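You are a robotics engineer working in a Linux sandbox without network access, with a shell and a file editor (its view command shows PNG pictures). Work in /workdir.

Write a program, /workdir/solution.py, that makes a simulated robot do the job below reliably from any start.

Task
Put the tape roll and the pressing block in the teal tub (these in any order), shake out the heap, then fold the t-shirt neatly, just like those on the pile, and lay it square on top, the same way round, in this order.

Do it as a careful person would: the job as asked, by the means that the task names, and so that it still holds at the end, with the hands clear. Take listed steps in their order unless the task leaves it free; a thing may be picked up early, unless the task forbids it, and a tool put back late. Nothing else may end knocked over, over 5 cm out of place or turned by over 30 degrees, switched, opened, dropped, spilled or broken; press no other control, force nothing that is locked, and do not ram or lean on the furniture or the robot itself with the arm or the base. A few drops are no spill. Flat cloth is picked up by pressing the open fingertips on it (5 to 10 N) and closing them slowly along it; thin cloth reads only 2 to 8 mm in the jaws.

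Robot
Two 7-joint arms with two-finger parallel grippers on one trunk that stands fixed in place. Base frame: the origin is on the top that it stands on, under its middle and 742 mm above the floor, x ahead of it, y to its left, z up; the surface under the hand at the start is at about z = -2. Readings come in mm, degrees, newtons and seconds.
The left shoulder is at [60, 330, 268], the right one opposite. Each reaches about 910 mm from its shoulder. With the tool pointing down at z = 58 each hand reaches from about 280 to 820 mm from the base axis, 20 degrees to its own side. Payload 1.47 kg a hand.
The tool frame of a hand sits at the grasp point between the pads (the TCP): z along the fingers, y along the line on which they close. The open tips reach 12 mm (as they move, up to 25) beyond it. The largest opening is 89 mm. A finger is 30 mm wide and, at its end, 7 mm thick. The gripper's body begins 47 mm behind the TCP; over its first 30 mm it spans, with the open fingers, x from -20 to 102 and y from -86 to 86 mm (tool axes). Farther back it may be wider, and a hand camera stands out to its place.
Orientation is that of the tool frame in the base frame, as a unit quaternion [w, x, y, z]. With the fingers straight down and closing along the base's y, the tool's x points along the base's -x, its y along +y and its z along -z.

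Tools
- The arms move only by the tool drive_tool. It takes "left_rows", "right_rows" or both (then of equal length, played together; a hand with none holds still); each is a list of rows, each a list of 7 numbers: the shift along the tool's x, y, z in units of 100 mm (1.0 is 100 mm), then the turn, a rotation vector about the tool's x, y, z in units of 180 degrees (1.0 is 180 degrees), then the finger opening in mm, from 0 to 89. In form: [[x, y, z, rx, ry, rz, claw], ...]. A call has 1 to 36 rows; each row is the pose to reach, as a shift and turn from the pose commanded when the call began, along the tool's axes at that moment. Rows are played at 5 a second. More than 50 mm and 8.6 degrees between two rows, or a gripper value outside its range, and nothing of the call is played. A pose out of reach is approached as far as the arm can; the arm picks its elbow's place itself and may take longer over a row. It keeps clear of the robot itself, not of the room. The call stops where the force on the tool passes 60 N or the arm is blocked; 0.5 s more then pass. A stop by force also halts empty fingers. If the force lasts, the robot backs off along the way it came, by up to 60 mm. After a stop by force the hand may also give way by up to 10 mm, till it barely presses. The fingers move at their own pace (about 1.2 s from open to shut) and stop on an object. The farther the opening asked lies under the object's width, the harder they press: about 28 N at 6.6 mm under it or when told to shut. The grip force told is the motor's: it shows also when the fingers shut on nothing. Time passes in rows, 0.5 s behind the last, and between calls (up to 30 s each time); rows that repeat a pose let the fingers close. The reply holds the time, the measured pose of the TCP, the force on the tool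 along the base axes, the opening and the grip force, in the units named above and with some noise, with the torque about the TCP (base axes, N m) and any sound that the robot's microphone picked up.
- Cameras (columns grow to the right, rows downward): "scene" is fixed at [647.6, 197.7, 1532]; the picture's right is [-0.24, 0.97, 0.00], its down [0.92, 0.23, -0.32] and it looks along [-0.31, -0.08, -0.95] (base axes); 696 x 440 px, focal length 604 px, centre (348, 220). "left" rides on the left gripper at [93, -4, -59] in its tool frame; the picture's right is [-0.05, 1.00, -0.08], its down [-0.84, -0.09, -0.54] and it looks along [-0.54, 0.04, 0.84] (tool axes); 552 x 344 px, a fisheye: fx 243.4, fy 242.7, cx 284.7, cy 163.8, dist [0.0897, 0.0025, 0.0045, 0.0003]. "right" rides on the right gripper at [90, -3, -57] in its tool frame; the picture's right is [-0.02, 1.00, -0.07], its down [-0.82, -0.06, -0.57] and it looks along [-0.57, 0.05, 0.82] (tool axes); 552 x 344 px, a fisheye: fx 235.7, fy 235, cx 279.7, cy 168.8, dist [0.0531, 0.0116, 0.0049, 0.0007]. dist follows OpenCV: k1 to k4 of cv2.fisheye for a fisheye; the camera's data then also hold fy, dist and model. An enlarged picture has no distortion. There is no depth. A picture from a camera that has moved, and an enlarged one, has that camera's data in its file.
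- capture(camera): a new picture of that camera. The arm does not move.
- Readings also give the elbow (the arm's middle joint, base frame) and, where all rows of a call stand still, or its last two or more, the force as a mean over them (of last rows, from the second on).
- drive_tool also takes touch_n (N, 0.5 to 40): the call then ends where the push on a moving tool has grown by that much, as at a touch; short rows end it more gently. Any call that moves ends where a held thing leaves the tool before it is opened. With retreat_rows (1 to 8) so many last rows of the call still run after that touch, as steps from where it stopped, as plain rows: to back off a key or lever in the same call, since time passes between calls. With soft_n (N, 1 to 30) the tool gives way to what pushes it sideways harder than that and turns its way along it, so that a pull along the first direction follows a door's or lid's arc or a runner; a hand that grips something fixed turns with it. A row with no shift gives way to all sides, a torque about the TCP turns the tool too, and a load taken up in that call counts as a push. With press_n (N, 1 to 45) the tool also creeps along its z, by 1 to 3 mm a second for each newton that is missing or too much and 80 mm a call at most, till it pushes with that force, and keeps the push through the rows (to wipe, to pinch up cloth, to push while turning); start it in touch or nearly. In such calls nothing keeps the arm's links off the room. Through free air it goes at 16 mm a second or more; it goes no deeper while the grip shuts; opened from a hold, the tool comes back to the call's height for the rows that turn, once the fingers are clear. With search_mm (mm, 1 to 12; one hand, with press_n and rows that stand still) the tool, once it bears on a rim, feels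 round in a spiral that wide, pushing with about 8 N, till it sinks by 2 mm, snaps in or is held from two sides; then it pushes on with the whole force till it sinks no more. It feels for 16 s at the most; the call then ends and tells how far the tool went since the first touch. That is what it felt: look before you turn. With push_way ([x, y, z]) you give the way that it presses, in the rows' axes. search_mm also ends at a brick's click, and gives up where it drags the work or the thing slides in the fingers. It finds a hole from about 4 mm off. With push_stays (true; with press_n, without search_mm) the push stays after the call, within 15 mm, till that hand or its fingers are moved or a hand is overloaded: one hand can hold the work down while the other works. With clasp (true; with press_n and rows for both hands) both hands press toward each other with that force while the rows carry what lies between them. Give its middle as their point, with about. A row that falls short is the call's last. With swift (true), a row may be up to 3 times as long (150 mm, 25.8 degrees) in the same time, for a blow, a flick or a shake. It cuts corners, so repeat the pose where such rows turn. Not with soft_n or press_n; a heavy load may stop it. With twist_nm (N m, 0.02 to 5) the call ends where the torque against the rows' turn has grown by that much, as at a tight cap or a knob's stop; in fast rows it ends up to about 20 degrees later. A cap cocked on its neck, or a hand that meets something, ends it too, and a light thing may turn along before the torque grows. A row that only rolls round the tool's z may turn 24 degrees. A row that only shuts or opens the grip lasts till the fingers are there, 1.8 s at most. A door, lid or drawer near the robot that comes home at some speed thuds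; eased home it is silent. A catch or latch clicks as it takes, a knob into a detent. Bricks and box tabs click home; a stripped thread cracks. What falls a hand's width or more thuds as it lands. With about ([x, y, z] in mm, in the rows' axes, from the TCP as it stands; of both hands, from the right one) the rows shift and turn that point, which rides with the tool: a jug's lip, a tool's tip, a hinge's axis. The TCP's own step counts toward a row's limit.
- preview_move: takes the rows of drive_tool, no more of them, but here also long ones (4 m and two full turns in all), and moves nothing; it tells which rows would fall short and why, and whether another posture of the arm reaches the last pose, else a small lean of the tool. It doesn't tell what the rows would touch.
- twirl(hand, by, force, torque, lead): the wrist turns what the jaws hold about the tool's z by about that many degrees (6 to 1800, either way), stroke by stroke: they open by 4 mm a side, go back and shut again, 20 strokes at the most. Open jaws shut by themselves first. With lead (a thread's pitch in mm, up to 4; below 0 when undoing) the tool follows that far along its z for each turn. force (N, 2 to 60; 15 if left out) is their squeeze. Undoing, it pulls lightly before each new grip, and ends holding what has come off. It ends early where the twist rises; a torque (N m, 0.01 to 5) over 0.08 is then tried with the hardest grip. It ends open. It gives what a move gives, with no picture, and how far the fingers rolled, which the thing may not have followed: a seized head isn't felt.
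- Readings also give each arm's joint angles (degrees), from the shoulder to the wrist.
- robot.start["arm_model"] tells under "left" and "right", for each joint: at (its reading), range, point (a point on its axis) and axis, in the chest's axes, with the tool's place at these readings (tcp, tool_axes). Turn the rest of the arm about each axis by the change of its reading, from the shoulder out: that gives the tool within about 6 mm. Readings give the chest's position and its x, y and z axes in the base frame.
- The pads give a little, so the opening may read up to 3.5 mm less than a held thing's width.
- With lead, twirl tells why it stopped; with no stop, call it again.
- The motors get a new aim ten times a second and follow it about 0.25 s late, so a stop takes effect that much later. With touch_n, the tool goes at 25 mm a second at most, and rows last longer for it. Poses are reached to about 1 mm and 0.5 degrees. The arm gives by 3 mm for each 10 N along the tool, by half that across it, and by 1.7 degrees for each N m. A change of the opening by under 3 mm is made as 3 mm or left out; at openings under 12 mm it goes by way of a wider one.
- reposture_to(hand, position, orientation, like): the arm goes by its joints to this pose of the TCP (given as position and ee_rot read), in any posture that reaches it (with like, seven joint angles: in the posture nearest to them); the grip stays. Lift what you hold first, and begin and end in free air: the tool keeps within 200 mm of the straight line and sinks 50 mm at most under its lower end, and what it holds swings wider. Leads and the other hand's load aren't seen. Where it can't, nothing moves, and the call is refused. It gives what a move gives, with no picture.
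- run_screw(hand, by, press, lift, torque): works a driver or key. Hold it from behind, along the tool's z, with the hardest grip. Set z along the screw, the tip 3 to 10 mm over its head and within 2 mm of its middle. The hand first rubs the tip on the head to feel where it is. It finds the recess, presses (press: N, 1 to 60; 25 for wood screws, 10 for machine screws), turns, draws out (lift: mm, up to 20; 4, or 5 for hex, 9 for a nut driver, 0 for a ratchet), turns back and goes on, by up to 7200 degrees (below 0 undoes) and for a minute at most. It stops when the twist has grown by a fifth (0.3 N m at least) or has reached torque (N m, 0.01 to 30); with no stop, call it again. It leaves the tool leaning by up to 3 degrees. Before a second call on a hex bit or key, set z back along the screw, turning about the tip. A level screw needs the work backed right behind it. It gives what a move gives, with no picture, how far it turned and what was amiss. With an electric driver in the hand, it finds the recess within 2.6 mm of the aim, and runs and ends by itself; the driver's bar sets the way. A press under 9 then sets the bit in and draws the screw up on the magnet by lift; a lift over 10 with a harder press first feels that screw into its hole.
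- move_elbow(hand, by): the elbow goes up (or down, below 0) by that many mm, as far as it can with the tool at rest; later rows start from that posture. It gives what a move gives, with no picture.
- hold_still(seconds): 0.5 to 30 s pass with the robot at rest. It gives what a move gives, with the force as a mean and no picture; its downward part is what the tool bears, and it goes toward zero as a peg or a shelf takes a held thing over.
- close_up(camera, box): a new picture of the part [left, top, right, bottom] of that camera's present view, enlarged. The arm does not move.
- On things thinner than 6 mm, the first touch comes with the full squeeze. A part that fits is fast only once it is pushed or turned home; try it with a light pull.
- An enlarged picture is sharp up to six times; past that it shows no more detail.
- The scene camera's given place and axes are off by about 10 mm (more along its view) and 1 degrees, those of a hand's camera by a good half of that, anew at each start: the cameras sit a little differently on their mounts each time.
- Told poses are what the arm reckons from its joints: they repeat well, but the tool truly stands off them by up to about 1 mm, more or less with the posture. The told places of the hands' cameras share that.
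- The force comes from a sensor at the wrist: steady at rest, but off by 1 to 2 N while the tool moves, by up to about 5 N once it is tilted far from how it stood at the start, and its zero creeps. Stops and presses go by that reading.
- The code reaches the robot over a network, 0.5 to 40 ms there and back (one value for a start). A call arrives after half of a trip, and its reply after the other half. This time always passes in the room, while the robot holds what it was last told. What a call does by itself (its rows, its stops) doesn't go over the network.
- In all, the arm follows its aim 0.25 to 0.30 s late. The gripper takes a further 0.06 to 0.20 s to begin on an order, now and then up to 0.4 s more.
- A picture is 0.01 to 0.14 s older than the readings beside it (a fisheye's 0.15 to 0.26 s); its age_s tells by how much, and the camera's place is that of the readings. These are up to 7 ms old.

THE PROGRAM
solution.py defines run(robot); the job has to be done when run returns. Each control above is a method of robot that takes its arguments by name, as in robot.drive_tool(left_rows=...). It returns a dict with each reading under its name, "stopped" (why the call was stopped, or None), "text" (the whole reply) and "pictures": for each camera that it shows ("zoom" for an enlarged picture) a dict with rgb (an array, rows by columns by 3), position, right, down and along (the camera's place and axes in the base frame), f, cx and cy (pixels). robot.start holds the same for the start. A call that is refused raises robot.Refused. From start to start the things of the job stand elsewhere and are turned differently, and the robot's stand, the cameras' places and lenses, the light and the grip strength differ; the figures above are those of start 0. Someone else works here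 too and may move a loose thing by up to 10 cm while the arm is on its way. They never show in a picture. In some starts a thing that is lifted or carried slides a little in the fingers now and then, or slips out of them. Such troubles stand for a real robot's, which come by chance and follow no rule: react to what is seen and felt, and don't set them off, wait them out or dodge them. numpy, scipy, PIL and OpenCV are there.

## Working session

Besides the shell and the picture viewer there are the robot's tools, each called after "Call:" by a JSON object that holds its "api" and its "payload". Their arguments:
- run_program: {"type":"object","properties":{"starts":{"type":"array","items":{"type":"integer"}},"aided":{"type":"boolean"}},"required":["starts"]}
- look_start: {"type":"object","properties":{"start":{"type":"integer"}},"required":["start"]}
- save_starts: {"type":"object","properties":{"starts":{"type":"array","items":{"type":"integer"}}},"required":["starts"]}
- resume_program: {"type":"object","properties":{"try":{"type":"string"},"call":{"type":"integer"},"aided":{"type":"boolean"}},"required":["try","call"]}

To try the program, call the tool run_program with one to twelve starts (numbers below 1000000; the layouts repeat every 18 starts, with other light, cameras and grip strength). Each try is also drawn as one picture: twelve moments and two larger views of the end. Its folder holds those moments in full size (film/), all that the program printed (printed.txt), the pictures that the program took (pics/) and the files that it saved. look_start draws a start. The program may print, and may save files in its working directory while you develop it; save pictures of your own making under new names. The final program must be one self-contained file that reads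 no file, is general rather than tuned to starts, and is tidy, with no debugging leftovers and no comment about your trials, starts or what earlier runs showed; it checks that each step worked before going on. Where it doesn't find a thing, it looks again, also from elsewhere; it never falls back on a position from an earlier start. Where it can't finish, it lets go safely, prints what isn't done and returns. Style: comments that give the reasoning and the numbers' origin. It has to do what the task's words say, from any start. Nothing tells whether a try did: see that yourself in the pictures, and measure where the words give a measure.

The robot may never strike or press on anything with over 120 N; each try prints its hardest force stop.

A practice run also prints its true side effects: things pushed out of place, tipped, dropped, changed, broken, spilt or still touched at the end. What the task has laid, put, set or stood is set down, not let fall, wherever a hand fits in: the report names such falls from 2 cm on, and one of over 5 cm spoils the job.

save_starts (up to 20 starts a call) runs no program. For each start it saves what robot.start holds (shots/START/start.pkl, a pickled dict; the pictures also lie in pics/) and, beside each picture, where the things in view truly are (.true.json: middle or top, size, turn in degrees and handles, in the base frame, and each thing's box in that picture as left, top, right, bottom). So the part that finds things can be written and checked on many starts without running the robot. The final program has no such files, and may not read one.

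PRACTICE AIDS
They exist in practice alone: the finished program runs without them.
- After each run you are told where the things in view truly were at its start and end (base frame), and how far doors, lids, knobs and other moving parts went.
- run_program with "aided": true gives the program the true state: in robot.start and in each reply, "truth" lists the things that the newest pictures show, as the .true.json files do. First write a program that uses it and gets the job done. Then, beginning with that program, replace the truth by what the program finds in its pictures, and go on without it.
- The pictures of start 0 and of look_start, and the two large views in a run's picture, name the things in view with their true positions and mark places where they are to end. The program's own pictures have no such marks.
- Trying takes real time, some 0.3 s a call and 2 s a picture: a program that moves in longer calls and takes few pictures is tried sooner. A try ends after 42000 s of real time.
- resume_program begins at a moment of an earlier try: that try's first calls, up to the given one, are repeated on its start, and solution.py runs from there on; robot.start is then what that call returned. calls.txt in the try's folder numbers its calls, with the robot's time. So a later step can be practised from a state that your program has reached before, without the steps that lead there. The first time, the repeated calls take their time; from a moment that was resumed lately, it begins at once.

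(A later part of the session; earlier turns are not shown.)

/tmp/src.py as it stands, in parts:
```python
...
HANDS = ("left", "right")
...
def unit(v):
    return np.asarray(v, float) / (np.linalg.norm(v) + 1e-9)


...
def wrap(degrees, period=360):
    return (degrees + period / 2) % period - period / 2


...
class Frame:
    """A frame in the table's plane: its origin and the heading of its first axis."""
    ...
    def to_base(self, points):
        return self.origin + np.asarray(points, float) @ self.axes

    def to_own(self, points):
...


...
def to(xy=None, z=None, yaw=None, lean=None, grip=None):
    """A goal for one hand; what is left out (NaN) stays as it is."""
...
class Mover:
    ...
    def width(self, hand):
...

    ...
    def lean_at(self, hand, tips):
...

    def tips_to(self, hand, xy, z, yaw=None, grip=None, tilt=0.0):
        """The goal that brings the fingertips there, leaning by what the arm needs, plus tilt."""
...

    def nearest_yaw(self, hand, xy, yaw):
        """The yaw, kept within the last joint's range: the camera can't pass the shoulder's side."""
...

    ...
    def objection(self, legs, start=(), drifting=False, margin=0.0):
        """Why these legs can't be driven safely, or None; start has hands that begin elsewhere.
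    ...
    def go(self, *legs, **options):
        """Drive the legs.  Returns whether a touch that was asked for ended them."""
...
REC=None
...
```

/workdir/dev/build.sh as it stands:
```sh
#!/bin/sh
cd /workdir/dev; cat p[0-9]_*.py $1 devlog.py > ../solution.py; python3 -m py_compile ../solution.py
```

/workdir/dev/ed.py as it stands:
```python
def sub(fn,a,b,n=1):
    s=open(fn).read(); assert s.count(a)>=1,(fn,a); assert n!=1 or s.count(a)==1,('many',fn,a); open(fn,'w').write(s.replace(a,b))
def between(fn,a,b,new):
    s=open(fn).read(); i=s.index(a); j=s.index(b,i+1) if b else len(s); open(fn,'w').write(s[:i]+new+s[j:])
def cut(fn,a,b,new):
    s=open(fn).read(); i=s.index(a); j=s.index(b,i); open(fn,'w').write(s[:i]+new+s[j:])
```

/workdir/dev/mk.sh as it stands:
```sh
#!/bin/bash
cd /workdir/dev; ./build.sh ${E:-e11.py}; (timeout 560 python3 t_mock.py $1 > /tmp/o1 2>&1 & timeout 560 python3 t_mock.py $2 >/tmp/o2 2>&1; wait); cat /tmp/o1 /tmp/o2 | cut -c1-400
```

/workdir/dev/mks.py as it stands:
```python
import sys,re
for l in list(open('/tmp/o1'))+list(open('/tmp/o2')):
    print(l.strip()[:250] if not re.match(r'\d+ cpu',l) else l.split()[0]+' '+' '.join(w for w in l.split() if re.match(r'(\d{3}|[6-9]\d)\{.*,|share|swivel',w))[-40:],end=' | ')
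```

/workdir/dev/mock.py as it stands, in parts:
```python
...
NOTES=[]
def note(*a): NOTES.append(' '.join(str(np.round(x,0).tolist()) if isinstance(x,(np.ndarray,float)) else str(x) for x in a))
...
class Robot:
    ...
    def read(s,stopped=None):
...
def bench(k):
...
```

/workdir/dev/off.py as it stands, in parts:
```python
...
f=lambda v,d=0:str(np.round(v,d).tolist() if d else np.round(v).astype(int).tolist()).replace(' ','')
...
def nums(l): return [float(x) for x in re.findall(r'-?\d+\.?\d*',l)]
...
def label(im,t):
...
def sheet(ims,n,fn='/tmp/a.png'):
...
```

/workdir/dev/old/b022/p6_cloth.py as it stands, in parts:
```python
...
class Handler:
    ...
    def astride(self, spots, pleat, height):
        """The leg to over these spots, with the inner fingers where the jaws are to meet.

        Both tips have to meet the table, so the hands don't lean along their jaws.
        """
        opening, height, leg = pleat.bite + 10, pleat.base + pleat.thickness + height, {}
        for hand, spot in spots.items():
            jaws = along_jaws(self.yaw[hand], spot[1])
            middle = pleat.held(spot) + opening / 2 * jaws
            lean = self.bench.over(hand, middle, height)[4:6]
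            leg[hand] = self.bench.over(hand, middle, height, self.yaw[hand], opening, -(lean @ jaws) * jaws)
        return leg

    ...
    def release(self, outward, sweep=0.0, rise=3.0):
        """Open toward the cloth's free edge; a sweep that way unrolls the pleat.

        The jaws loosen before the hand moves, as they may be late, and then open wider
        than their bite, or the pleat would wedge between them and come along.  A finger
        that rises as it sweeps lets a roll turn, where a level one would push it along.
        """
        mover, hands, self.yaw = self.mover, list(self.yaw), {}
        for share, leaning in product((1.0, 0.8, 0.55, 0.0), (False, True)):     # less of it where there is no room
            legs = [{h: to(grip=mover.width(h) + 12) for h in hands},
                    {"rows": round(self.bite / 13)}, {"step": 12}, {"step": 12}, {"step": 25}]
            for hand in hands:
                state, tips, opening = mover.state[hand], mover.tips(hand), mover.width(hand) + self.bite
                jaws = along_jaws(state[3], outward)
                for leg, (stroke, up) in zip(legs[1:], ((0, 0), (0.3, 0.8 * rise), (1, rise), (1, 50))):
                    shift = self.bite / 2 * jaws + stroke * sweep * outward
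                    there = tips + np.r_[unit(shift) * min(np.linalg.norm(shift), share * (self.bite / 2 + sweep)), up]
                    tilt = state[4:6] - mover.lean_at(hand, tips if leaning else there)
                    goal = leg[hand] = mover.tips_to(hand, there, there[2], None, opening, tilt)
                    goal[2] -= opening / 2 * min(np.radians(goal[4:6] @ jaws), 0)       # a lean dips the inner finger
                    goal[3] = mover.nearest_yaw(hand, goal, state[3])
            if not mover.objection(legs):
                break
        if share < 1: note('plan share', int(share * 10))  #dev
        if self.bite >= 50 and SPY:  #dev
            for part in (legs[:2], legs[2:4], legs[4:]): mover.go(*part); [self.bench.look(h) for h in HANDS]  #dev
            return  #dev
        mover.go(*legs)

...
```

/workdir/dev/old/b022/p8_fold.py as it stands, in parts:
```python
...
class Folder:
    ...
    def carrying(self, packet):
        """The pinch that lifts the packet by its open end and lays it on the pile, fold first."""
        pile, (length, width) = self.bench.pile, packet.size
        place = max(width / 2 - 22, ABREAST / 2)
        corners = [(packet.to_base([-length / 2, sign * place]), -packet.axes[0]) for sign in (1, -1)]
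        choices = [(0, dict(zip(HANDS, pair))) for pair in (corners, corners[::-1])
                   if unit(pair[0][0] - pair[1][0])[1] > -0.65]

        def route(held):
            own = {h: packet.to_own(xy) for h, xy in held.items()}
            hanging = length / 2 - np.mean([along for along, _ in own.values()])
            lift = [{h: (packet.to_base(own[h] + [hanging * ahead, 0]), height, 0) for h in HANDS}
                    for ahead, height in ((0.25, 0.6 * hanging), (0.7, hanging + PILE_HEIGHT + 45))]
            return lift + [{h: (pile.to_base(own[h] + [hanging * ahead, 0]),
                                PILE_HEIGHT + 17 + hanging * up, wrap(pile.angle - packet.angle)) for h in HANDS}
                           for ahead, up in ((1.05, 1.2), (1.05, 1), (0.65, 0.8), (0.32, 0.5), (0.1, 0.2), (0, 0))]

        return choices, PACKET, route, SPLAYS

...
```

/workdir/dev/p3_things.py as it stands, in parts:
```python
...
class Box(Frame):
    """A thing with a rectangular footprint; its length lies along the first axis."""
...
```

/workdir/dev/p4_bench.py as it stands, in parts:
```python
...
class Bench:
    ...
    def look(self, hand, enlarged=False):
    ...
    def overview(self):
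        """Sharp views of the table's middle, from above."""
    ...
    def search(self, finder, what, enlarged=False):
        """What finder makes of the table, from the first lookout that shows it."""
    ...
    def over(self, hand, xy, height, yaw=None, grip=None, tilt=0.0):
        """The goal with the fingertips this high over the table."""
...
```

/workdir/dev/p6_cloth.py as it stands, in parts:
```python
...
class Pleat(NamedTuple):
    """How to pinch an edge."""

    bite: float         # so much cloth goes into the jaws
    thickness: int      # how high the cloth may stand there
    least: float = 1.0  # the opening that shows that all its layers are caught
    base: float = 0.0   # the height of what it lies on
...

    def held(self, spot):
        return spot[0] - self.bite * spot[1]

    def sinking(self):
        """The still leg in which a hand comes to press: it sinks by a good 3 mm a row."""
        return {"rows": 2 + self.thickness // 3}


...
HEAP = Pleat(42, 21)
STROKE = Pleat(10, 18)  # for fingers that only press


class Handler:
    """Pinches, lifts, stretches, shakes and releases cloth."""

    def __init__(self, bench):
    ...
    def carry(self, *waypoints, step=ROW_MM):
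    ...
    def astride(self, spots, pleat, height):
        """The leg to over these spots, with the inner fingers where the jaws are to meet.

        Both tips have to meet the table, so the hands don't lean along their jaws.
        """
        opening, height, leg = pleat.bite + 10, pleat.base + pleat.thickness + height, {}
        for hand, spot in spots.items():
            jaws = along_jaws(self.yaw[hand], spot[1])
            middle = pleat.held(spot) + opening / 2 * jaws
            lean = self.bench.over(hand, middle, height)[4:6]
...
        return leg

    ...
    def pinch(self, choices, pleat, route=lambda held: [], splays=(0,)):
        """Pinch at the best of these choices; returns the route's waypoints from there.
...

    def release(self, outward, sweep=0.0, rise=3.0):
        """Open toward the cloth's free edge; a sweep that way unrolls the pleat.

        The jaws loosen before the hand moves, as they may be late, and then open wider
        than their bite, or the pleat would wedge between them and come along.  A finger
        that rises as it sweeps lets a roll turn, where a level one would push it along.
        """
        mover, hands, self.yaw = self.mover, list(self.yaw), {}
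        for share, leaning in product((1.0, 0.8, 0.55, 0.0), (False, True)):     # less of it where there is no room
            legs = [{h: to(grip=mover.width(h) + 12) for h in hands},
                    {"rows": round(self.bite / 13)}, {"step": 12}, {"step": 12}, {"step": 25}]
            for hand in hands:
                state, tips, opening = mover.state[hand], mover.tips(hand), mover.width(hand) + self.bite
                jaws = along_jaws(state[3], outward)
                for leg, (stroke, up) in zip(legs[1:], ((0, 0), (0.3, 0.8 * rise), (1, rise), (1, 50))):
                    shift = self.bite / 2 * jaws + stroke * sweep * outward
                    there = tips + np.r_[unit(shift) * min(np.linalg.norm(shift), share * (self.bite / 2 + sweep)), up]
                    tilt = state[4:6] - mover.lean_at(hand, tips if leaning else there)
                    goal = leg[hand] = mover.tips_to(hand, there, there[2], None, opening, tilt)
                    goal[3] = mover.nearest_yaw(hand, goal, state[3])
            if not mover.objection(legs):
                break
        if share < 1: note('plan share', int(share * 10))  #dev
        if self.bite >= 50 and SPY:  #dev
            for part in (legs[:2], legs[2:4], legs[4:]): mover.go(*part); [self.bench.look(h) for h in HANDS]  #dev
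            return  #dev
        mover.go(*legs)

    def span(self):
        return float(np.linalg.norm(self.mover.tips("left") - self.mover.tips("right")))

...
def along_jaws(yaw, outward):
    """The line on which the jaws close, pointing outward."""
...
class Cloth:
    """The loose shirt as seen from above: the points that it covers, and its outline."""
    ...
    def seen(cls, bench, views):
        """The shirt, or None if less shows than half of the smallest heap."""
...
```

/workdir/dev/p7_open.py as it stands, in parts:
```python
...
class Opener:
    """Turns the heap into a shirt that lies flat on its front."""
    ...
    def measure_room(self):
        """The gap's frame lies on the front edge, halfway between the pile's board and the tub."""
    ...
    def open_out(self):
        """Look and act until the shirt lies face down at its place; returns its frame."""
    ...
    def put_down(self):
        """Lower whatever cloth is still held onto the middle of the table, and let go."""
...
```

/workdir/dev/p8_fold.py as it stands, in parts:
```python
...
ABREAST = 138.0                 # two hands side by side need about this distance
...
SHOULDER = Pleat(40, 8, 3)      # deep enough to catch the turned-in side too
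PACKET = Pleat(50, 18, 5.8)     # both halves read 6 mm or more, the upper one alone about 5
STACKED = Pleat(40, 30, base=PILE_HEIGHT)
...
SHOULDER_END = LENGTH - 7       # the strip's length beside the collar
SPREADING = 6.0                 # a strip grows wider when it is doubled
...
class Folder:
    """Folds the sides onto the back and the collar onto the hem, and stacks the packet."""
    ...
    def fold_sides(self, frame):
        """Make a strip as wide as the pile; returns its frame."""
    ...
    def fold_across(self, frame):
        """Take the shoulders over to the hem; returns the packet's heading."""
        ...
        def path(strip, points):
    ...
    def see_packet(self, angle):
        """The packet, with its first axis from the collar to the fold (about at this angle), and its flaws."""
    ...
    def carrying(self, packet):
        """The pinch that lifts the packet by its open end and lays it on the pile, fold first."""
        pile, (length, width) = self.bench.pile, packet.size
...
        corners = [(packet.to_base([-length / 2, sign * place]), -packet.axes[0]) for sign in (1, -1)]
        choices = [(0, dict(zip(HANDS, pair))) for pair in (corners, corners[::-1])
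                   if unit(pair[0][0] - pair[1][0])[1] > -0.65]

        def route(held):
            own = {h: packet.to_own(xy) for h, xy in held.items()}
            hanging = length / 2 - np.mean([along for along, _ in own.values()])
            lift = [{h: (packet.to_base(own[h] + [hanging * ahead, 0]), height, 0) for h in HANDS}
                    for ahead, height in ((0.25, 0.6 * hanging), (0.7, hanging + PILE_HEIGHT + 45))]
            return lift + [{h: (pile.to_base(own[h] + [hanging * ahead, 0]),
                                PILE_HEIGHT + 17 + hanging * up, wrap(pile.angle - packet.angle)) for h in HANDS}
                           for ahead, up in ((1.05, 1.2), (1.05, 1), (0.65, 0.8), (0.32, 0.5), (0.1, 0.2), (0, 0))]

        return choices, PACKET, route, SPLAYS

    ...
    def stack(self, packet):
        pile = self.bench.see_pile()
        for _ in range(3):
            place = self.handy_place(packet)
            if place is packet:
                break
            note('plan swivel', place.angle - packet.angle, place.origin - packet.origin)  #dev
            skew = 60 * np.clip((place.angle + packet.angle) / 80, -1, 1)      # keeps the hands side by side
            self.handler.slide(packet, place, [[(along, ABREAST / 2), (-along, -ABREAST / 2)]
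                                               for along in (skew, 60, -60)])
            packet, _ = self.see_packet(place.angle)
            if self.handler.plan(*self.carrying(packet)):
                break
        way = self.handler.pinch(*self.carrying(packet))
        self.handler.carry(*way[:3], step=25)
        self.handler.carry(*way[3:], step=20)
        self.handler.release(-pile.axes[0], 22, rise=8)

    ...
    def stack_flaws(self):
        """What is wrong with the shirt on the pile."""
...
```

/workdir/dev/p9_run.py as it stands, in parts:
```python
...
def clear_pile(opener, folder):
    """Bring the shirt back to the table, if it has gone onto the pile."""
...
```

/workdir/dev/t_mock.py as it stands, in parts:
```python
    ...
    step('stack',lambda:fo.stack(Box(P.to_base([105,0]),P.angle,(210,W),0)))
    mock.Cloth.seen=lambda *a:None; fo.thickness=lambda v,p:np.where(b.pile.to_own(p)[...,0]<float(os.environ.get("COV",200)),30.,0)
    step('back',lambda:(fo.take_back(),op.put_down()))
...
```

```bash
cd /workdir/dev; grep -n "clear_pile" p9_run.py | head -3; python3 - <<'E'
from ed import *
s=open('p6_cloth.py').read()
if 'a lean dips the inner finger' in s:
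    sub('p6_cloth.py','''                    goal[2] -= opening / 2 * min(np.radians(goal[4:6] @ jaws), 0)       # a lean dips the inner finger
''','')
if 'rake' not in s:
    sub('p6_cloth.py','''    base: float = 0.0   # the height of what it lies on
''','''    base: float = 0.0   # the height of what it lies on
    rake: float = 0.0   # the lean that keeps the outer finger on the table while the inner one stands on cloth
''')
    sub('p6_cloth.py','''            leg[hand] = self.bench.over(hand, middle, height, self.yaw[hand], opening, -(lean @ jaws) * jaws)
''','''            tilt = -(lean @ jaws + pleat.rake) * jaws
            leg[hand] = self.bench.over(hand, middle, height, self.yaw[hand], opening, tilt)
''')
    sub('p8_fold.py','place = max(width / 2 - 22, ABREAST / 2)','place = max(width / 2 - INSET, ABREAST / 2)')
    sub('p8_fold.py','SHOULDER_END =','INSET = 22.0\nSHOULDER_END =')
E
cat > e13.py <<'E'
import random, os
LIMIT=8000; SPY=1; CYCLES=8
def shed(hd,outward,sweep,rise):
    mover,hands,hd.yaw=hd.mover,list(hd.yaw),{}; B=hd.bite
    legs=[{h:to(grip=mover.width(h)+12) for h in hands},{'rows':3},{'step':15},{'rows':3},{'step':15},{'step':12},{'step':12},{'step':25}]
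    for h in hands:
        st,tips,w=mover.state[h],mover.tips(h),mover.width(h); jaws=along_jaws(st[3],outward)
        for leg,(o,op,up) in zip(legs[1:],((4,36,10),(-4,40,55),(B/2-5,B+10,55),(B/2-5,B+10,2),(B/2+5+.3*sweep,B+10,.8*rise),(B/2+5+sweep,B+10,rise),(B/2+5+sweep,B+10,50))):
            there=tips+np.r_[o*jaws,up]; leg[h]=mover.tips_to(h,there,there[2],None,w+op,st[4:6]-mover.lean_at(h,there))
    for part in (legs[:2],legs[2:4],legs[4:]): mover.go(*part); [hd.bench.look(h) for h in HANDS]
def do_shirt(bench):
    global INSET,PACKET
    rnd=random.Random(os.urandom(8)); handler=Handler(bench); opener,folder=Opener(bench,handler),Folder(bench,handler)
    packet,flaws=folder.see_packet(folder.fold_across(folder.fold_sides(opener.open_out())))
    home=Frame(packet.origin+[25,0],packet.angle); V=[(22,0),(10,0),(22,6),(10,6)]; rnd.shuffle(V); r=rnd.randrange(2); P0=PACKET
    for i in range(CYCLES):
        if _time.time()-REC.t0>5900 or abs(packet.size[0]-205)>30 or abs(packet.size[1]-184)>30: break
        INSET,rake=V[i%4]; PACKET=P0._replace(rake=rake); mode=(r+i+i//4)%2
        note('CYCLE',i,INSET,rake,mode,home.origin,home.angle)
        ch,pl,_,sp=folder.carrying(packet)
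        def route(held):
            own={h:packet.to_own(xy) for h,xy in held.items()}; hang=packet.size[0]/2-np.mean([a for a,_ in own.values()])
            return [{h:(packet.to_base(own[h]+[hang*a,0]),z,0) for h in HANDS} for a,z in ((.25,.6*hang),(.7,hang+50))]+\
                   [{h:(home.to_base(own[h]+[hang*a,0]),17+hang*u,wrap(home.angle-packet.angle)) for h in HANDS} for a,u in ((1.05,1.2),(1.05,1),(.65,.8),(.32,.5),(.1,.2),(0,0))]
        try:
            way=handler.pinch(ch,pl,route,sp); [bench.look(h) for h in HANDS]
            handler.carry(*way[:3],step=25); handler.carry(*way[3:],step=22)
        except Trouble as t:
            note('TROUBLE',t); break
        if mode: shed(handler,-home.axes[0],22,8)
        else: handler.release(-home.axes[0],22,rise=8)
        packet,flaws=folder.see_packet(home.angle)
    INSET,PACKET=10,P0
    off=np.array(rnd.choice([[-90,0],[70,0],[0,-80],[-50,-50],[40,-110]])); see=bench.see_pile; real=see(); note('OFF',off)
    def fake():
        bench.pile=Box(real.to_base(off),real.angle,real.size,real.height); return bench.pile
    bench.see_pile=fake
    try: folder.stack(packet)
    except Trouble as t: note('TROUBLE',t); opener.put_down()
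    bench.see_pile,bench.pile=see,real
    note('FLAWS',folder.stack_flaws()); clear_pile(opener,folder); opener.measure_room()
    note('END',len(bench.search(lambda views,*_:Cloth.seen(bench,views),'shirt',enlarged=True).points)*4)
E
python3 - <<'E'
from ed import *
s=open('t_mock.py').read()
if 'lambda v:np.array([30.])' in s: sub('t_mock.py','lambda v:np.array([30.])','lambda v,p:np.where(b.pile.to_own(p)[...,0]<float(os.environ.get("COV",200)),30.,0)')
E
COV=-10 ONLY="stack back" ./mk.sh "0 1 2 3 4 5 6 7 8" "9 10 11 12 13 14 15 16 17" >/dev/null; python3 mks.py; echo; sed -n 1,60p mock.py | cut -c1-200
```

```text
28:        clear_pile(opener, folder)
31:def clear_pile(opener, folder):
0  | 1 swivel19.0 | 2  | 3  | 4 share5 | 5 0 65{231,31}10 186{220,30}10 swivel-46.0 | 6  | 7  | 8  | 9  | 10  | 11  | 12  | 13  | 14  | 15  | 16 share5 | 17  | 
"""Kinematic mock: rows are played on the arm model; perception is stubbed by the test."""
import os,pickle,sys,time,numpy as np
src=open(os.environ.get('SRC','/workdir/solution.py')).read().split('# ---- development only')[0]
exec(compile(src,'solution.py','exec'))
NOTES=[]
def note(*a): NOTES.append(' '.join(str(np.round(x,0).tolist()) if isinstance(x,(np.ndarray,float)) else str(x) for x in a))
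def snap(*a): pass
L=pickle.load(open('/workdir/dev/layouts.pkl','rb'))
class Robot:
    class Refused(Exception): pass
    def __init__(s,k):
        s.start=dict(L[k][3]); s.things=dict(L[k][2]); s.t=0; s.tc=0; s.span=490; s.rep=0
        s.arms={h:Arm(s.start['arm_model'][h],np.array(s.start['chest position'])) for h in HANDS}
        s.q={h:np.radians(s.start[h+'_joint angles']) for h in HANDS}; s.w={h:89 for h in HANDS}
    def read(s,stopped=None):
        r={'stopped':stopped,'time':s.t}
        for h in HANDS:
            p,R,_,_=s.arms[h].forward(s.q[h])
            r.update({h+'_position':p,h+'_ee_rot':np.roll(Rotation.from_matrix(R).as_quat(),1),h+'_joint angles':np.degrees(s.q[h]),h+'_gripper_width':max(s.w[h],6),h+'_contact_force':[0,0,0],h+'_gras
        if os.environ.get('V'):
            f=sys._getframe(2); st=[]
            while f and len(st)<3: st.append(f.f_code.co_name); f=f.f_back
            print('<'.join(st[1:])[:24].ljust(24),*[str(r[h+'_position'].round().astype(int).tolist()+r[h+'_joint angles'].round().astype(int).tolist()[:6]).replace(' ','') for h in HANDS])
        return r
    def move_elbow(s,hand,by): s.q[hand]=s.arms[hand].posture(s.mover.state[hand]); return s.read()
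    def capture(s,**k): pass
    def reposture_to(s,hand,like,**k): s.q[hand]=np.radians(like); s.rep+=1; return s.read()
    def drive_tool(s,**k):
        hs=[h for h in HANDS if h+'_rows' in k]; P={h:s.arms[h].forward(s.q[h])[:2] for h in hs}; assert hs
        n=len(k[hs[0]+'_rows']); s.t+=0.5+0.2*n; s.tc+=(0.5+0.2*n)*(min(s.w.values())==0)
        for i in range(n):
            for h in hs:
                r=np.array(k[h+'_rows'][i]); p=P[h][0]+P[h][1]@r[:3]*100; R=Rotation.from_matrix(P[h][1])*Rotation.from_rotvec(r[3:6]*np.pi)
                fz=R.apply([0,0,1.]); st=np.r_[p,0,unit(fz[:2])*np.degrees(np.arccos(np.clip(-fz[2],-1,1))),0]; st[3]-=(tool_rotation(st).inv()*R).as_rotvec(degrees=True)[2]
                s.q[h]=s.arms[h].follow(s.q[h],st); s.w[h]=r[6]
            if 'touch_n' in k and i==min(3,n-1): return s.read('force on the tool')
        return s.read()
def bench(k):
    r=Robot(k); b=Bench.__new__(Bench); b.robot=r; T=L[k][2]
    r.mover=b.mover=Mover(r); b.set_table(Frame([620,0],0)); b.level=-3
    t=T['teal tub']; b.tub=Box(t['top'],wrap(t['yaw']+90,180),np.array(t['size'][::-1])+10,41)
    t=T.get('folded orange t-shirt') or {'centre':[400,260],'corners':[[0,0],[0,0],[0,1],[0,0]]}; c=np.array(t['corners']); b.pile=Box(t['centre'],{1:79,5:-73,10:-15}.get(k,heading(c[2]-c[3])-90),(214
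    b.look=lambda *a,**k:None
    first=b.lookouts()[0]; b.mover.go({'right':first['right']})
    for h in HANDS[::-1]: b.mover.take_posture(h,first[h])
    b.set_table(Frame(L[k][0],L[k][1])); b.top=b.pile; b.pile=Box(b.top.to_base([-3,-3]),b.top.angle,(222,192),46); t=T['shirt board']; globals()['measure_board']=lambda *a:Box(t['centre'],t['yaw'],t[
    return b
```

```bash
cd /workdir/dev; grep -H "STAGE stacked" ../runs/01[6-9]_*/log.txt ../runs/020_*/log.txt | awk '$5>24' | sed 's/..\/runs\///; s/\/log.txt:\*//' | cut -c1-80; ./build.sh e13.py; cat > /tmp/t13.py <<'E'
import sys; sys.path.insert(0,'/workdir/dev')
import mock
from mock import *
import time as _t
mock._time=_t; mock.REC=type('R',(),{'t0':_t.time()})(); mock.CYCLES=4
for k in (8,17,11):
    NOTES.clear(); b=bench(k); pk=Box(Frame([235,-12],-15).to_base([104,0]),-15,(208,184),0)
    mock.Opener.open_out=lambda s:s.measure_room(); F=mock.Folder
    F.fold_sides=F.fold_across=lambda s,a:0; F.see_packet=lambda s,a:(b.overview(),(pk,''))[1]; F.stack_flaws=lambda s:''
    Q=[30.,0.]; F.thickness=lambda s,v,p:p[...,0]*0+Q.pop(0); b.search=lambda *a,**k:type('C',(),{'points':[1]})()
    mock.do_shirt(b); print(k,round(b.robot.t),[n[:22] for n in NOTES if n.split()[0] in ('CYCLE','OFF','TROUBLE','NOWAY','END')])
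E
python3 /tmp/t13.py 2>&1 | tail -12
```

```text
017_start38 #281 STAGE stacked 46.5 [-104.0, -15.0] 57.0 97.1 [18.0, 34.0]
017_start41 #225 STAGE stacked 69.0 [-109.0, 12.0] 60.0 100.0 [22.0, 28.0]
017_start48 #254 STAGE stacked 47.0 [-130.0, -3.0] 23.0 91.5 [22.0, 26.0]
017_start50 #281 STAGE stacked 78.5 [-106.0, -18.0] 47.0 100.0 [22.0, 34.0]
020_start75 #225 STAGE stacked 45.5 [-71.0, -29.0] -2.0 92.4 [36.0, 42.0]
020_start76 #413 STAGE stacked 42.0 [-130.0, 12.0] 32.0 80.3 [26.0, 34.0]
020_start82 #239 STAGE stacked 37.9 [-130.0, 5.0] 35.0 99.8 [24.0, 32.0]
020_start84 #298 STAGE stacked 32.7 [-126.0, -32.0] 52.0 64.4 [40.0, 68.0]
020_start92 #269 STAGE stacked 79.5 [-101.0, 20.0] 11.0 80.5 [-8.0, 26.0]
8 154 ['CYCLE 0 22 6 1 [360.0,', 'CYCLE 1 10 0 0 [360.0,', 'CYCLE 2 22 0 1 [360.0,', 'CYCLE 3 10 6 0 [360.0,', 'OFF [40, -110]', 'END 4']
17 155 ['CYCLE 0 10 0 1 [360.0,', 'CYCLE 1 22 6 0 [360.0,', 'CYCLE 2 10 6 1 [360.0,', 'CYCLE 3 22 0 0 [360.0,', 'OFF [70, 0]', 'END 4']
11 151 ['CYCLE 0 10 6 1 [360.0,', 'CYCLE 1 22 0 0 [360.0,', 'CYCLE 2 10 0 1 [360.0,', 'CYCLE 3 22 6 0 [360.0,', 'OFF [-50, -50]', 'END 4']
```

Call:
{"api": "run_program", "payload": {"starts": [98,98,98,107,119,103,48,76,82,84,92,75], "aided": true}}

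```text
start 98: the simulator could not run this start; take another

start 107: the simulator could not run this start; take another

start 119: the simulator could not run this start; take another

start 103: the simulator could not run this start; take another

start 48: the simulator could not run this start; take another

start 76: the simulator could not run this start; take another

start 82: the simulator could not run this start; take another

start 84: the simulator could not run this start; take another

start 92: the simulator could not run this start; take another

start 75: the simulator could not run this start; take another
```

```bash
cd /workdir; ls runs | tail -12; ls runs/023* 2>/dev/null | head; df -h /workdir | tail -1; du -sh runs; wc -lc solution.py; python3 -c "
src=open('solution.py').read(); g={}; exec(compile(src,'solution.py','exec'),g); print(g['run'])"
```

```text
022_start82
022_start98
023_start103
023_start107
023_start119
023_start48
023_start75
023_start76
023_start82
023_start84
023_start92
023_start98
runs/023_start103:
log.txt
pics
printed.txt
solution.py

runs/023_start107:
log.txt
pics
printed.txt
/dev/vda        252G  8.8G   73G  11% /
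6.2G	runs
  2091 110211 solution.py
<function run at 0x7faa1a507ec0>
```

```bash
cd /workdir/runs; for r in 023_*; do echo "$r $(ls $r | tr '\n' ' ') pics $(ls $r/pics | wc -l) cycles $(grep -c CYCLE $r/log.txt) | $(grep '^  #' $r/log.txt | tail -1 | cut -c1-50) | $(tail -c 150 $r/printed.txt)"; done; ls 023_start98/pics | tail -4; tail -5 023_start98/log.txt | cut -c1-250
```

```text
023_start103 log.txt pics printed.txt solution.py  pics 300 cycles 8 |   #476 1034.1|5676 drive<pinch l[265,78,44]F0,0,0  | Trying again at the tub: the tub can't be made out
023_start107 log.txt pics printed.txt solution.py  pics 184 cycles 0 |   #335 632.6|5855 drive<shake l[466,141,384]F0,-1, | 
023_start119 log.txt pics printed.txt solution.py  pics 226 cycles 6 |   #375 821.2|5806 drive<carry l[321,6,36]F0,0,2 w1 | 
023_start48 log.txt pics printed.txt solution.py  pics 186 cycles 0 |   #371 765.5|5788 drive<carry l[277,58,49]F1,0,0 w | Trying again at the tub: the grasp missed
023_start75 log.txt pics printed.txt solution.py  pics 280 cycles 8 |   #415 873.4|5728 drive<carry l[417,319,262]F0,-1, | 
023_start76 log.txt pics printed.txt solution.py  pics 240 cycles 7 |   #382 850.2|5790 drive<shed l[330,53,48]F0,0,0 w4 | 
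023_start82 log.txt pics printed.txt solution.py  pics 260 cycles 8 |   #393 828.3|5743 drive<pinch l[300,16,42]F2,0,0 w | 
023_start84 log.txt pics printed.txt solution.py  pics 266 cycles 8 |   #411 878.5|5684 drive<pinch l[291,53,44]F0,0,0 w | 
023_start92 log.txt pics printed.txt solution.py  pics 272 cycles 8 |   #403 839.8|5717 drive<shed l[290,81,91]F0,0,0 w6 | 
023_start98 log.txt pics printed.txt solution.py  pics 280 cycles 8 |   #416 854.4|5716 drive<pinch l[322,57,32]F-2,0,9  | 
462_zoom.json
462_zoom.png
464_zoom.json
464_zoom.png
  #413 847.0|5655 take_posture<approach l[459,190,254]F0,-1,0 w88.8 r[460,-190,254]F0,0,0 w88.8   T 248,-39,6 259,26,4 382,-4,8 366,-82,11 n289,-8,11 o0.26 h38
  #414 848.3|5656 take_posture<approach l[459,190,254]F0,-1,0 w88.8 r[460,-190,254]F0,0,0 w88.8   T 248,-39,6 259,26,4 382,-4,8 366,-82,11 n289,-8,11 o0.26 h38
  #415 850.7|5659 drive<pinch l[291,64,47]F0,0,0 w59.5 r[264,-92,47]F0,0,0 w59.5   T 248,-39,6 259,26,4 382,-4,8 366,-82,11 n289,-8,11 o0.26 h38
  #416 854.4|5716 drive<pinch l[322,57,32]F-2,0,9 w9.6 r[295,-96,31]F-2,1,7 w7.2   T 277,-53,15 293,26,11 385,-8,8 366,-84,11 n305,-10,30 o0.22 h45
* #416 pinch {'left': 9.6, 'right': 7.2}
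```

```bash
cd /workdir/dev; cat > cyc.py <<'E'
from off import *
from collections import defaultdict
S=defaultdict(list)
for r in sorted(glob.glob(f'/workdir/runs/{sys.argv[1]}_*')):
    T=open(r+'/log.txt').read().split('\n'); I=[i for i,l in enumerate(T) if 'CYCLE' in l]
    for i in I:
        c=nums(T[i]); pk=[j for j in range(i,len(T)) if 'STAGE packet' in T[j]]
        if not pk: continue
        p=nums(T[pk[0]]); q=nums([l for l in T[:i] if 'STAGE packet' in l][-1]); home=Frame(c[5:7],c[7])
        mid=home.to_own(Frame(p[1:3],p[3]).to_base([p[-1]/2,0])); pin=[re.findall(r' w([\d.]+)',T[j-1]) for j in range(i,pk[0]) if ' pinch {' in T[j]]
        print(r[23:].ljust(3),int(c[1]),f'in{c[2]:.0f} r{c[3]:.0f} m{c[4]:.0f}',','.join(pin[-1]),'x%d'%len(pin) if len(pin)>1 else '','mid',f(mid),round(p[3]-c[7]),'size',f(p[4:6]),'dL',round(p[-1]-q[-1]),'out',round(p[6]),'col',int(q[9]),int(p[9]))
E
python3 cyc.py 023; ls ../runs/023_start98/pics | sed -n 150,175p | tr '\n' ' '
```

```text
103 0 in10 r0 m0 6.5,7.7  mid [8,-5] -2 size [220,198] dL 2 out 11 col 33 54
103 1 in10 r6 m1 6.5,6.8  mid [1,-3] -2 size [218,200] dL 2 out 7 col 54 61
103 2 in22 r0 m0 6.5,8.0  mid [-13,-8] -3 size [218,199] dL -1 out 8 col 61 60
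103 3 in22 r6 m1 10.0,8.8  mid [-6,2] -2 size [219,203] dL 0 out 9 col 60 57
103 4 in10 r0 m1 6.5,7.7  mid [6,-2] -1 size [217,205] dL 0 out 8 col 57 62
103 5 in10 r6 m0 6.5,7.7  mid [-3,1] 0 size [222,205] dL 1 out 12 col 62 61
103 6 in22 r0 m1 7.7,8.3  mid [6,1] 1 size [224,207] dL 2 out 12 col 61 59
119 0 in10 r0 m1 6.0,5.7 x2 mid [5,-3] -1 size [222,193] dL -1 out 13 col 36 51
119 1 in22 r0 m0 8.7,6.0 x2 mid [3,-1] 0 size [209,194] dL -7 out 7 col 51 38
119 2 in22 r6 m1 9.9,6.9 x3 mid [4,-3] -2 size [214,194] dL 4 out 9 col 38 48
119 3 in10 r6 m0 9.6,6.0 x2 mid [1,0] 2 size [218,193] dL 8 out 5 col 48 23
119 4 in10 r0 m0 13.2,6.9  mid [-3,-3] 0 size [219,192] dL -6 out 11 col 23 13
75  0 in10 r6 m0 6.8,9.9  mid [-6,0] 2 size [212,191] dL 10 out 6 col 37 69
75  1 in22 r6 m1 8.4,9.9  mid [0,1] 1 size [212,192] dL 0 out 7 col 69 73
75  2 in10 r0 m0 7.3,8.8  mid [10,0] 0 size [212,194] dL 0 out 7 col 73 71
75  3 in22 r0 m1 8.4,8.4  mid [4,1] 1 size [208,194] dL -2 out 4 col 71 71
75  4 in10 r6 m1 7.7,7.9  mid [1,-1] 0 size [211,193] dL 6 out 3 col 71 70
75  5 in22 r6 m0 9.9,8.8  mid [2,2] 1 size [210,192] dL 0 out 3 col 70 72
75  6 in10 r0 m1 8.4,7.7  mid [6,1] 2 size [211,193] dL -1 out 3 col 72 69
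75  7 in22 r0 m0 8.8,7.9  mid [5,1] 1 size [209,191] dL -1 out 2 col 69 72
76  0 in10 r0 m0 8.1,7.1  mid [4,2] 1 size [209,194] dL -4 out 8 col 54 52
76  1 in10 r6 m1 8.4,7.8  mid [-1,1] -1 size [209,196] dL -6 out 13 col 52 64
76  2 in22 r0 m0 11.5,7.8  mid [2,-3] -1 size [207,198] dL -2 out 14 col 64 57
76  3 in22 r6 m1 12.4,8.4  mid [-3,-3] -2 size [210,198] dL -4 out 21 col 57 66
76  4 in10 r0 m1 8.7,7.1  mid [8,-1] -2 size [203,202] dL -4 out 17 col 66 60
76  5 in10 r6 m0 9.6,8.4  mid [4,0] 0 size [198,204] dL -3 out 15 col 60 54
82  0 in22 r6 m1 9.6,9.3  mid [6,-1] 1 size [211,183] dL 2 out 7 col 32 57
82  1 in10 r0 m0 6.4,8.1  mid [6,-3] 0 size [207,184] dL -5 out 8 col 57 48
82  2 in10 r6 m1 7.5,8.4  mid [7,-3] -1 size [205,185] dL -2 out 7 col 48 45
82  3 in22 r0 m0 9.3,9.6  mid [6,-3] 0 size [204,184] dL 1 out 6 col 45 49
82  4 in22 r6 m0 9.3,9.6  mid [1,-4] 0 size [200,184] dL -2 out 4 col 49 55
82  5 in10 r0 m1 8.7,8.1  mid [6,2] 1 size [201,186] dL 1 out 4 col 55 58
82  6 in10 r6 m0 9.6,8.4  mid [1,-4] -1 size [206,186] dL 3 out 6 col 58 51
84  0 in22 r0 m1 8.8,8.0  mid [-10,-12] 4 size [220,188] dL 12 out 11 col 39 47
84  1 in22 r6 m0 9.1,7.3  mid [-46,-22] -10 size [218,189] dL 1 out 8 col 47 50
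84  2 in10 r0 m1 6.6,6.3  mid [10,1] 0 size [218,185] dL -1 out 9 col 50 53
84  3 in10 r6 m0 8.0,8.4  mid [2,0] -2 size [214,185] dL -5 out 10 col 53 58
84  4 in22 r0 m0 9.1,8.4  mid [2,-1] 0 size [208,185] dL -8 out 11 col 58 54
84  5 in22 r6 m1 10.1,9.1  mid [5,-1] -1 size [206,183] dL 3 out 7 col 54 64
84  6 in10 r0 m0 8.4,8.0  mid [9,-3] -1 size [206,185] dL 0 out 7 col 64 60
92  0 in10 r6 m1 8.4,9.9  mid [2,0] -2 size [211,191] dL 0 out 6 col 51 52
92  1 in22 r0 m0 8.1,9.3  mid [10,3] 1 size [210,191] dL -2 out 7 col 52 49
92  2 in10 r0 m1 8.1,8.4  mid [12,2] 1 size [210,192] dL -1 out 8 col 49 45
92  3 in22 r6 m0 9.9,10.5  mid [4,1] -1 size [206,192] dL 1 out 5 col 45 47
92  4 in10 r6 m0 8.4,8.7  mid [5,-1] 2 size [206,193] dL 1 out 3 col 47 47
92  5 in22 r0 m1 8.7,8.4  mid [6,1] 0 size [208,190] dL 1 out 3 col 47 46
92  6 in10 r0 m0 8.4,8.1  mid [8,1] 0 size [208,191] dL 0 out 3 col 46 46
98  0 in10 r6 m1 8.4,7.9  mid [1,-1] -1 size [214,182] dL 4 out 9 col 49 55
98  1 in22 r6 m0 9.1,6.5  mid [5,0] 0 size [210,180] dL -4 out 9 col 55 51
98  2 in22 r0 m1 8.4,7.2  mid [-1,-1] 1 size [207,181] dL 2 out 4 col 51 61
98  3 in10 r0 m0 7.7,6.7  mid [9,-1] 0 size [206,182] dL -4 out 7 col 61 63
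98  4 in10 r6 m0 9.1,7.9  mid [3,-1] 0 size [205,182] dL -1 out 7 col 63 53
98  5 in22 r6 m1 10.8,7.9  mid [0,-2] -1 size [212,182] dL 8 out 6 col 53 61
98  6 in22 r0 m0 10.8,7.9  mid [0,-1] 0 size [212,181] dL -2 out 8 col 61 59
98  7 in10 r0 m1 10.1,7.2  mid [5,1] 1 size [215,185] dL 7 out 4 col 59 62
297_left.png 298_right.json 298_right.png 303_zoom.json 303_zoom.png 304_zoom.json 304_zoom.png 311_left.json 311_left.png 312_right.json 312_right.png 316_left.json 316_left.png 317_right.json 317_right.png 319_left.json 319_left.png 320_right.json 320_right.png 322_left.json 322_left.png 323_right.json 323_right.png 329_zoom.json 329_zoom.png 330_zoom.json 
```

```bash
cd /workdir/dev; cat > cyc2.py <<'E'
from off import *
from collections import defaultdict
S=defaultdict(list)
for r in sorted(glob.glob(f'/workdir/runs/023_*')):
    C=[nums(l) for l in open(r+'/log.txt') if 'CYCLE' in l]; F=sorted(glob.glob(r+'/pics/*.png'),key=lambda x:int(os.path.basename(x).split('_')[0]))
    s=''.join(os.path.basename(x).split('_')[1][0] for x in F); M=list(re.finditer('(?<=zz)lrlrlrlr(?=zz)',s)); n=len([1 for l in open(r+'/log.txt') if 'STAGE packet' in l])-1
    if not C: continue
    for c,m in zip(C,M[-n:]):
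        row=[]
        for k,x0 in ((2,165),(3,255)):
            sp=cv2.imread(F[m.start()+k])[165:285,x0:x0+135,::-1].astype(float); row.append(cv2.resize(np.clip(sp*(110/sp.mean()),0,255).astype(np.uint8),(100,90),interpolation=cv2.INTER_AREA))
        S[c[2],c[3]].append(label(np.hstack(row),f'{r[23:]}:{c[1]:.0f} i{c[2]:.0f} r{c[3]:.0f} m{c[4]:.0f}'))
R=[]
for k in sorted(S): R+=S[k]+[S[k][0]*0]*(-len(S[k])%8)
sheet(R,8)
E
python3 cyc2.py
```

```text
(no output)
```

View /tmp/a.png

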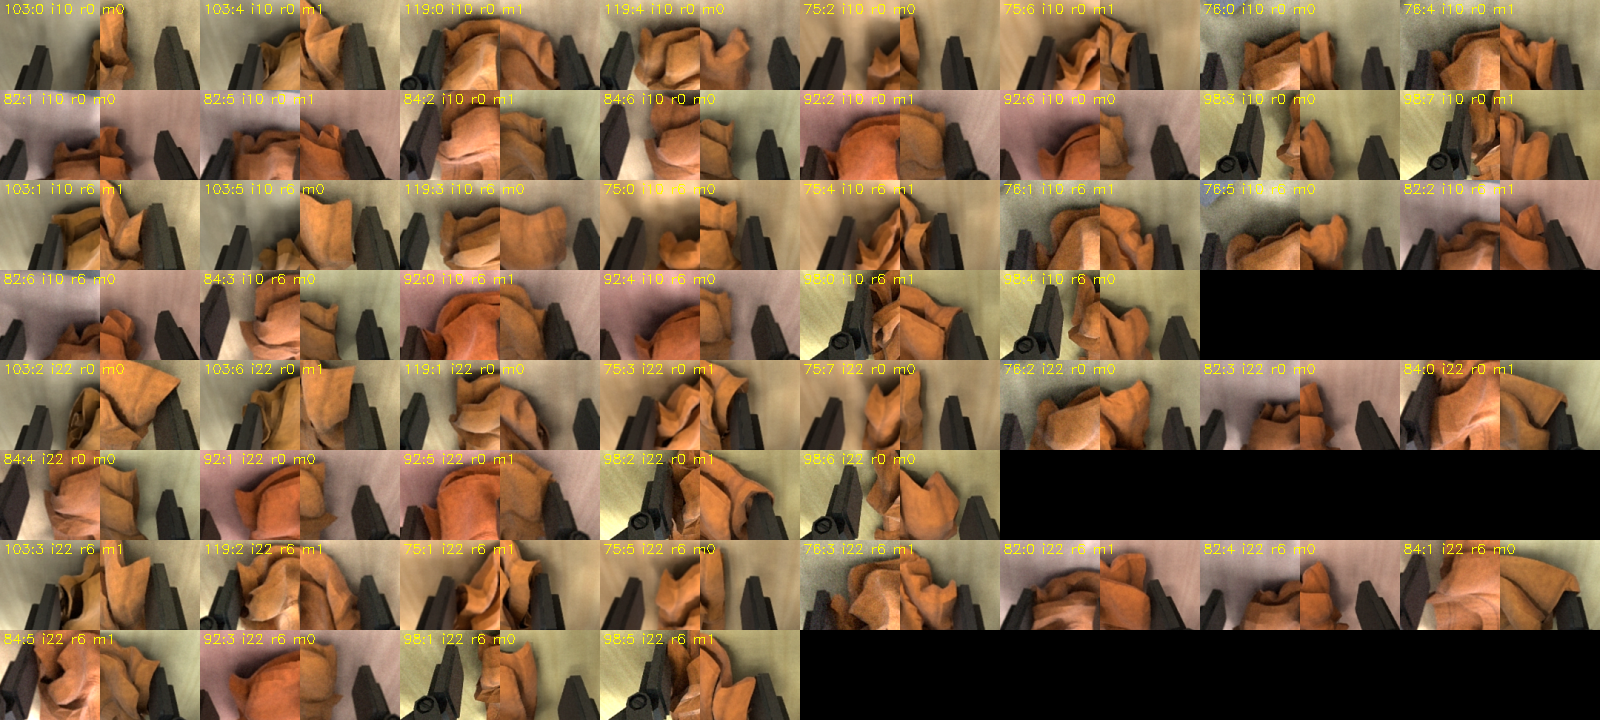

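```bash
cd /workdir/dev; python3 - <<'E'
from ed import *
sub('p8_fold.py','INSET = 22.0\n','')
sub('p8_fold.py','''        place = max(width / 2 - INSET, ABREAST / 2)
''','''        # The fingers overlap the side folds: farther in, one can slip into a fold's open end and hook it.
        place = max(width / 2 - 10, ABREAST / 2)
''')
sub('p8_fold.py','PACKET = Pleat(50, 18, 5.8)     # both','PACKET = Pleat(50, 18, 5.8, rake=6)     # both')
sub('p8_fold.py','22, rise=8)','22, rise=8, opening=HOP)')
sub('p6_cloth.py','''STROKE = Pleat(10, 18)  # for fingers that only press
''','''STROKE = Pleat(10, 18)  # for fingers that only press

# Ways to open the jaws, as steps of (shift outward in bites, widening in bites, height).
UNFURL = ((0.5, 1.0, 0),)       # the inner finger stays put
HOP = ((0.1, 0.7, 10), (-0.1, 0.8, 55), (0.4, 1.2, 55), (0.4, 1.2, 2))  # sheds what clings to a finger
''')
cut('p6_cloth.py','    def release(self','    def span(self)','''    def release(self, outward, sweep=0.0, rise=3.0, opening=UNFURL):
        """Open toward the cloth's free edge; a sweep that way unrolls the pleat.

        The jaws loosen before the hand moves, as they may be late, and then open wider
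        than their bite, or the pleat would wedge between them and come along.  A finger
        that rises as it sweeps lets a roll turn, where a level one would push it along.
        """
        mover, bite, hands, self.yaw = self.mover, self.bite, list(self.yaw), {}
        steps = [(*step, 0) for step in opening] + [(0.5, 1, 0.8 * rise, 0.3), (0.5, 1, rise, 1), (0.5, 1, 50, 1)]
        for share, leaning in product((1.0, 0.8, 0.55, 0.0), (False, True)):     # less of it where there is no room
            legs = [{h: to(grip=mover.width(h) + 12) for h in hands}, {"rows": round(bite / 13)},
                    *({"step": 12} for _ in steps[2:]), {"step": 25}]
            for hand in hands:
                state, tips = mover.state[hand], mover.tips(hand)
                for leg, (out, wider, up, stroke) in zip(legs[1:], steps):
                    shift = out * bite * along_jaws(state[3], outward) + stroke * sweep * outward
                    there = tips + np.r_[unit(shift) * min(np.linalg.norm(shift), share * (bite / 2 + sweep)), up]
                    tilt = state[4:6] - mover.lean_at(hand, tips if leaning else there)
                    goal = leg[hand] = mover.tips_to(hand, there, there[2], None, mover.width(hand) + wider * bite, tilt)
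                    goal[3] = mover.nearest_yaw(hand, goal, state[3])
            if not mover.objection(legs):
                break
        if share < 1: note('plan share', int(share * 10))  #dev
        mover.go(*legs)

''')
E
for W in 178 195; do W=$W ONLY="stack" ./mk.sh "0 1 2 3 4 5 6 7 8" "9 10 11 12 13 14 15 16 17" >/dev/null; python3 mks.py; echo; done
for s in 107 48; do grep -E "STAGE|TROUBLE|lowest \[|spread" ../runs/023_start$s/log.txt | cut -c1-130; echo; done; grep -B3 -A3 "TROUBLE" ../runs/023_start103/log.txt | cut -c1-150
```

```text
0  | 1  | 2  | 3  | 4  | 5  | 6  | 7  | 8  | 9  | 10  | 11  | 12  | 13  | 14  | 15  | 16 share5 | 17  | 
0  | 1  | 2  | 3  | 4  | 5  | 6  | 7  | 8  | 9  | 10  | 11  | 12  | 13  | 14  | 15  | 16  | 17  | 
* #83 STAGE 4 None False True
* #118 lowest [512.2, -91.3] [-84.0, -14.9]
* #130 lowest [544.4, -75.5] [-52.0, 1.1]
* #148 lowest [546.2, -93.6] [-50.0, -16.9]
* #160 lowest [564.6, -45.7] [-32.0, 31.1]
* #181 STAGE 0 None False False
* #227 lowest [518.4, -67.3] [-78.0, 9.1]
* #245 lowest [566.3, -83.7] [-30.0, -6.9]
* #265 spread [527.0, -179.7] 173.0 299.7 [273.6, 275.0] 6.2 1.0 [-4.4, -1.8, 17.8, 34.5]
* #265 STAGE 0 (array([ 521., -183.]), 169, 272) False False
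* #280 STAGE 1 None False True
* #326 lowest [571.4, 38.2] [-26.0, 115.1]

* #104 STAGE 4 None False False
* #142 lowest [519.3, -159.9] [-86.0, -122.4]
* #154 lowest [469.4, -38.2] [-130.0, 1.6]
* #169 lowest [539.4, -36.8] [-60.0, -0.4]
* #192 STAGE 0 None False False
* #238 lowest [483.9, -7.5] [-114.0, 31.6]
* #251 lowest [558.0, -216.2] [-50.0, -180.4]
* #266 lowest [532.3, 68.9] [-62.0, 105.6]
* #289 spread [520.9, -41.4] 179.9 299.3 [314.7, 313.8] 2.9 1.2 [-6.5, -0.8, 13.9, 23.9]
* #289 STAGE 0 (array([513., -46.]), 177, 321) False True
* #304 spread [150.5, -18.9] -1.0 439.2 [318.2, 320.7] 0.9 1.2 [32.8, 19.3, 18.1, 36.8]
* #304 STAGE 1 (array([149., -14.]), -1, 313) True True
* #317 spread [388.2, 104.2] -85.0 273.8 [321.5, 303.1] 13.0 5.9 [2.2, 0.6, 2.0, 6.5]
* #317 STAGE 2 (array([392., 105.]), -87, 316) False False
* #332 spread [155.0, -19.2] 0.5 437.6 [320.2, 316.3] 1.6 2.5 [37.4, 20.9, 17.4, 32.9]
* #332 STAGE 3 (array([152., -20.]), 0, 314) True False
* #348 STAGE first [93.5, 91.5, 89.9]
* #361 STAGE strip [151.1, -15.4] 0.6 439.4 [180.6, 174.2] 1.7 1.9
```

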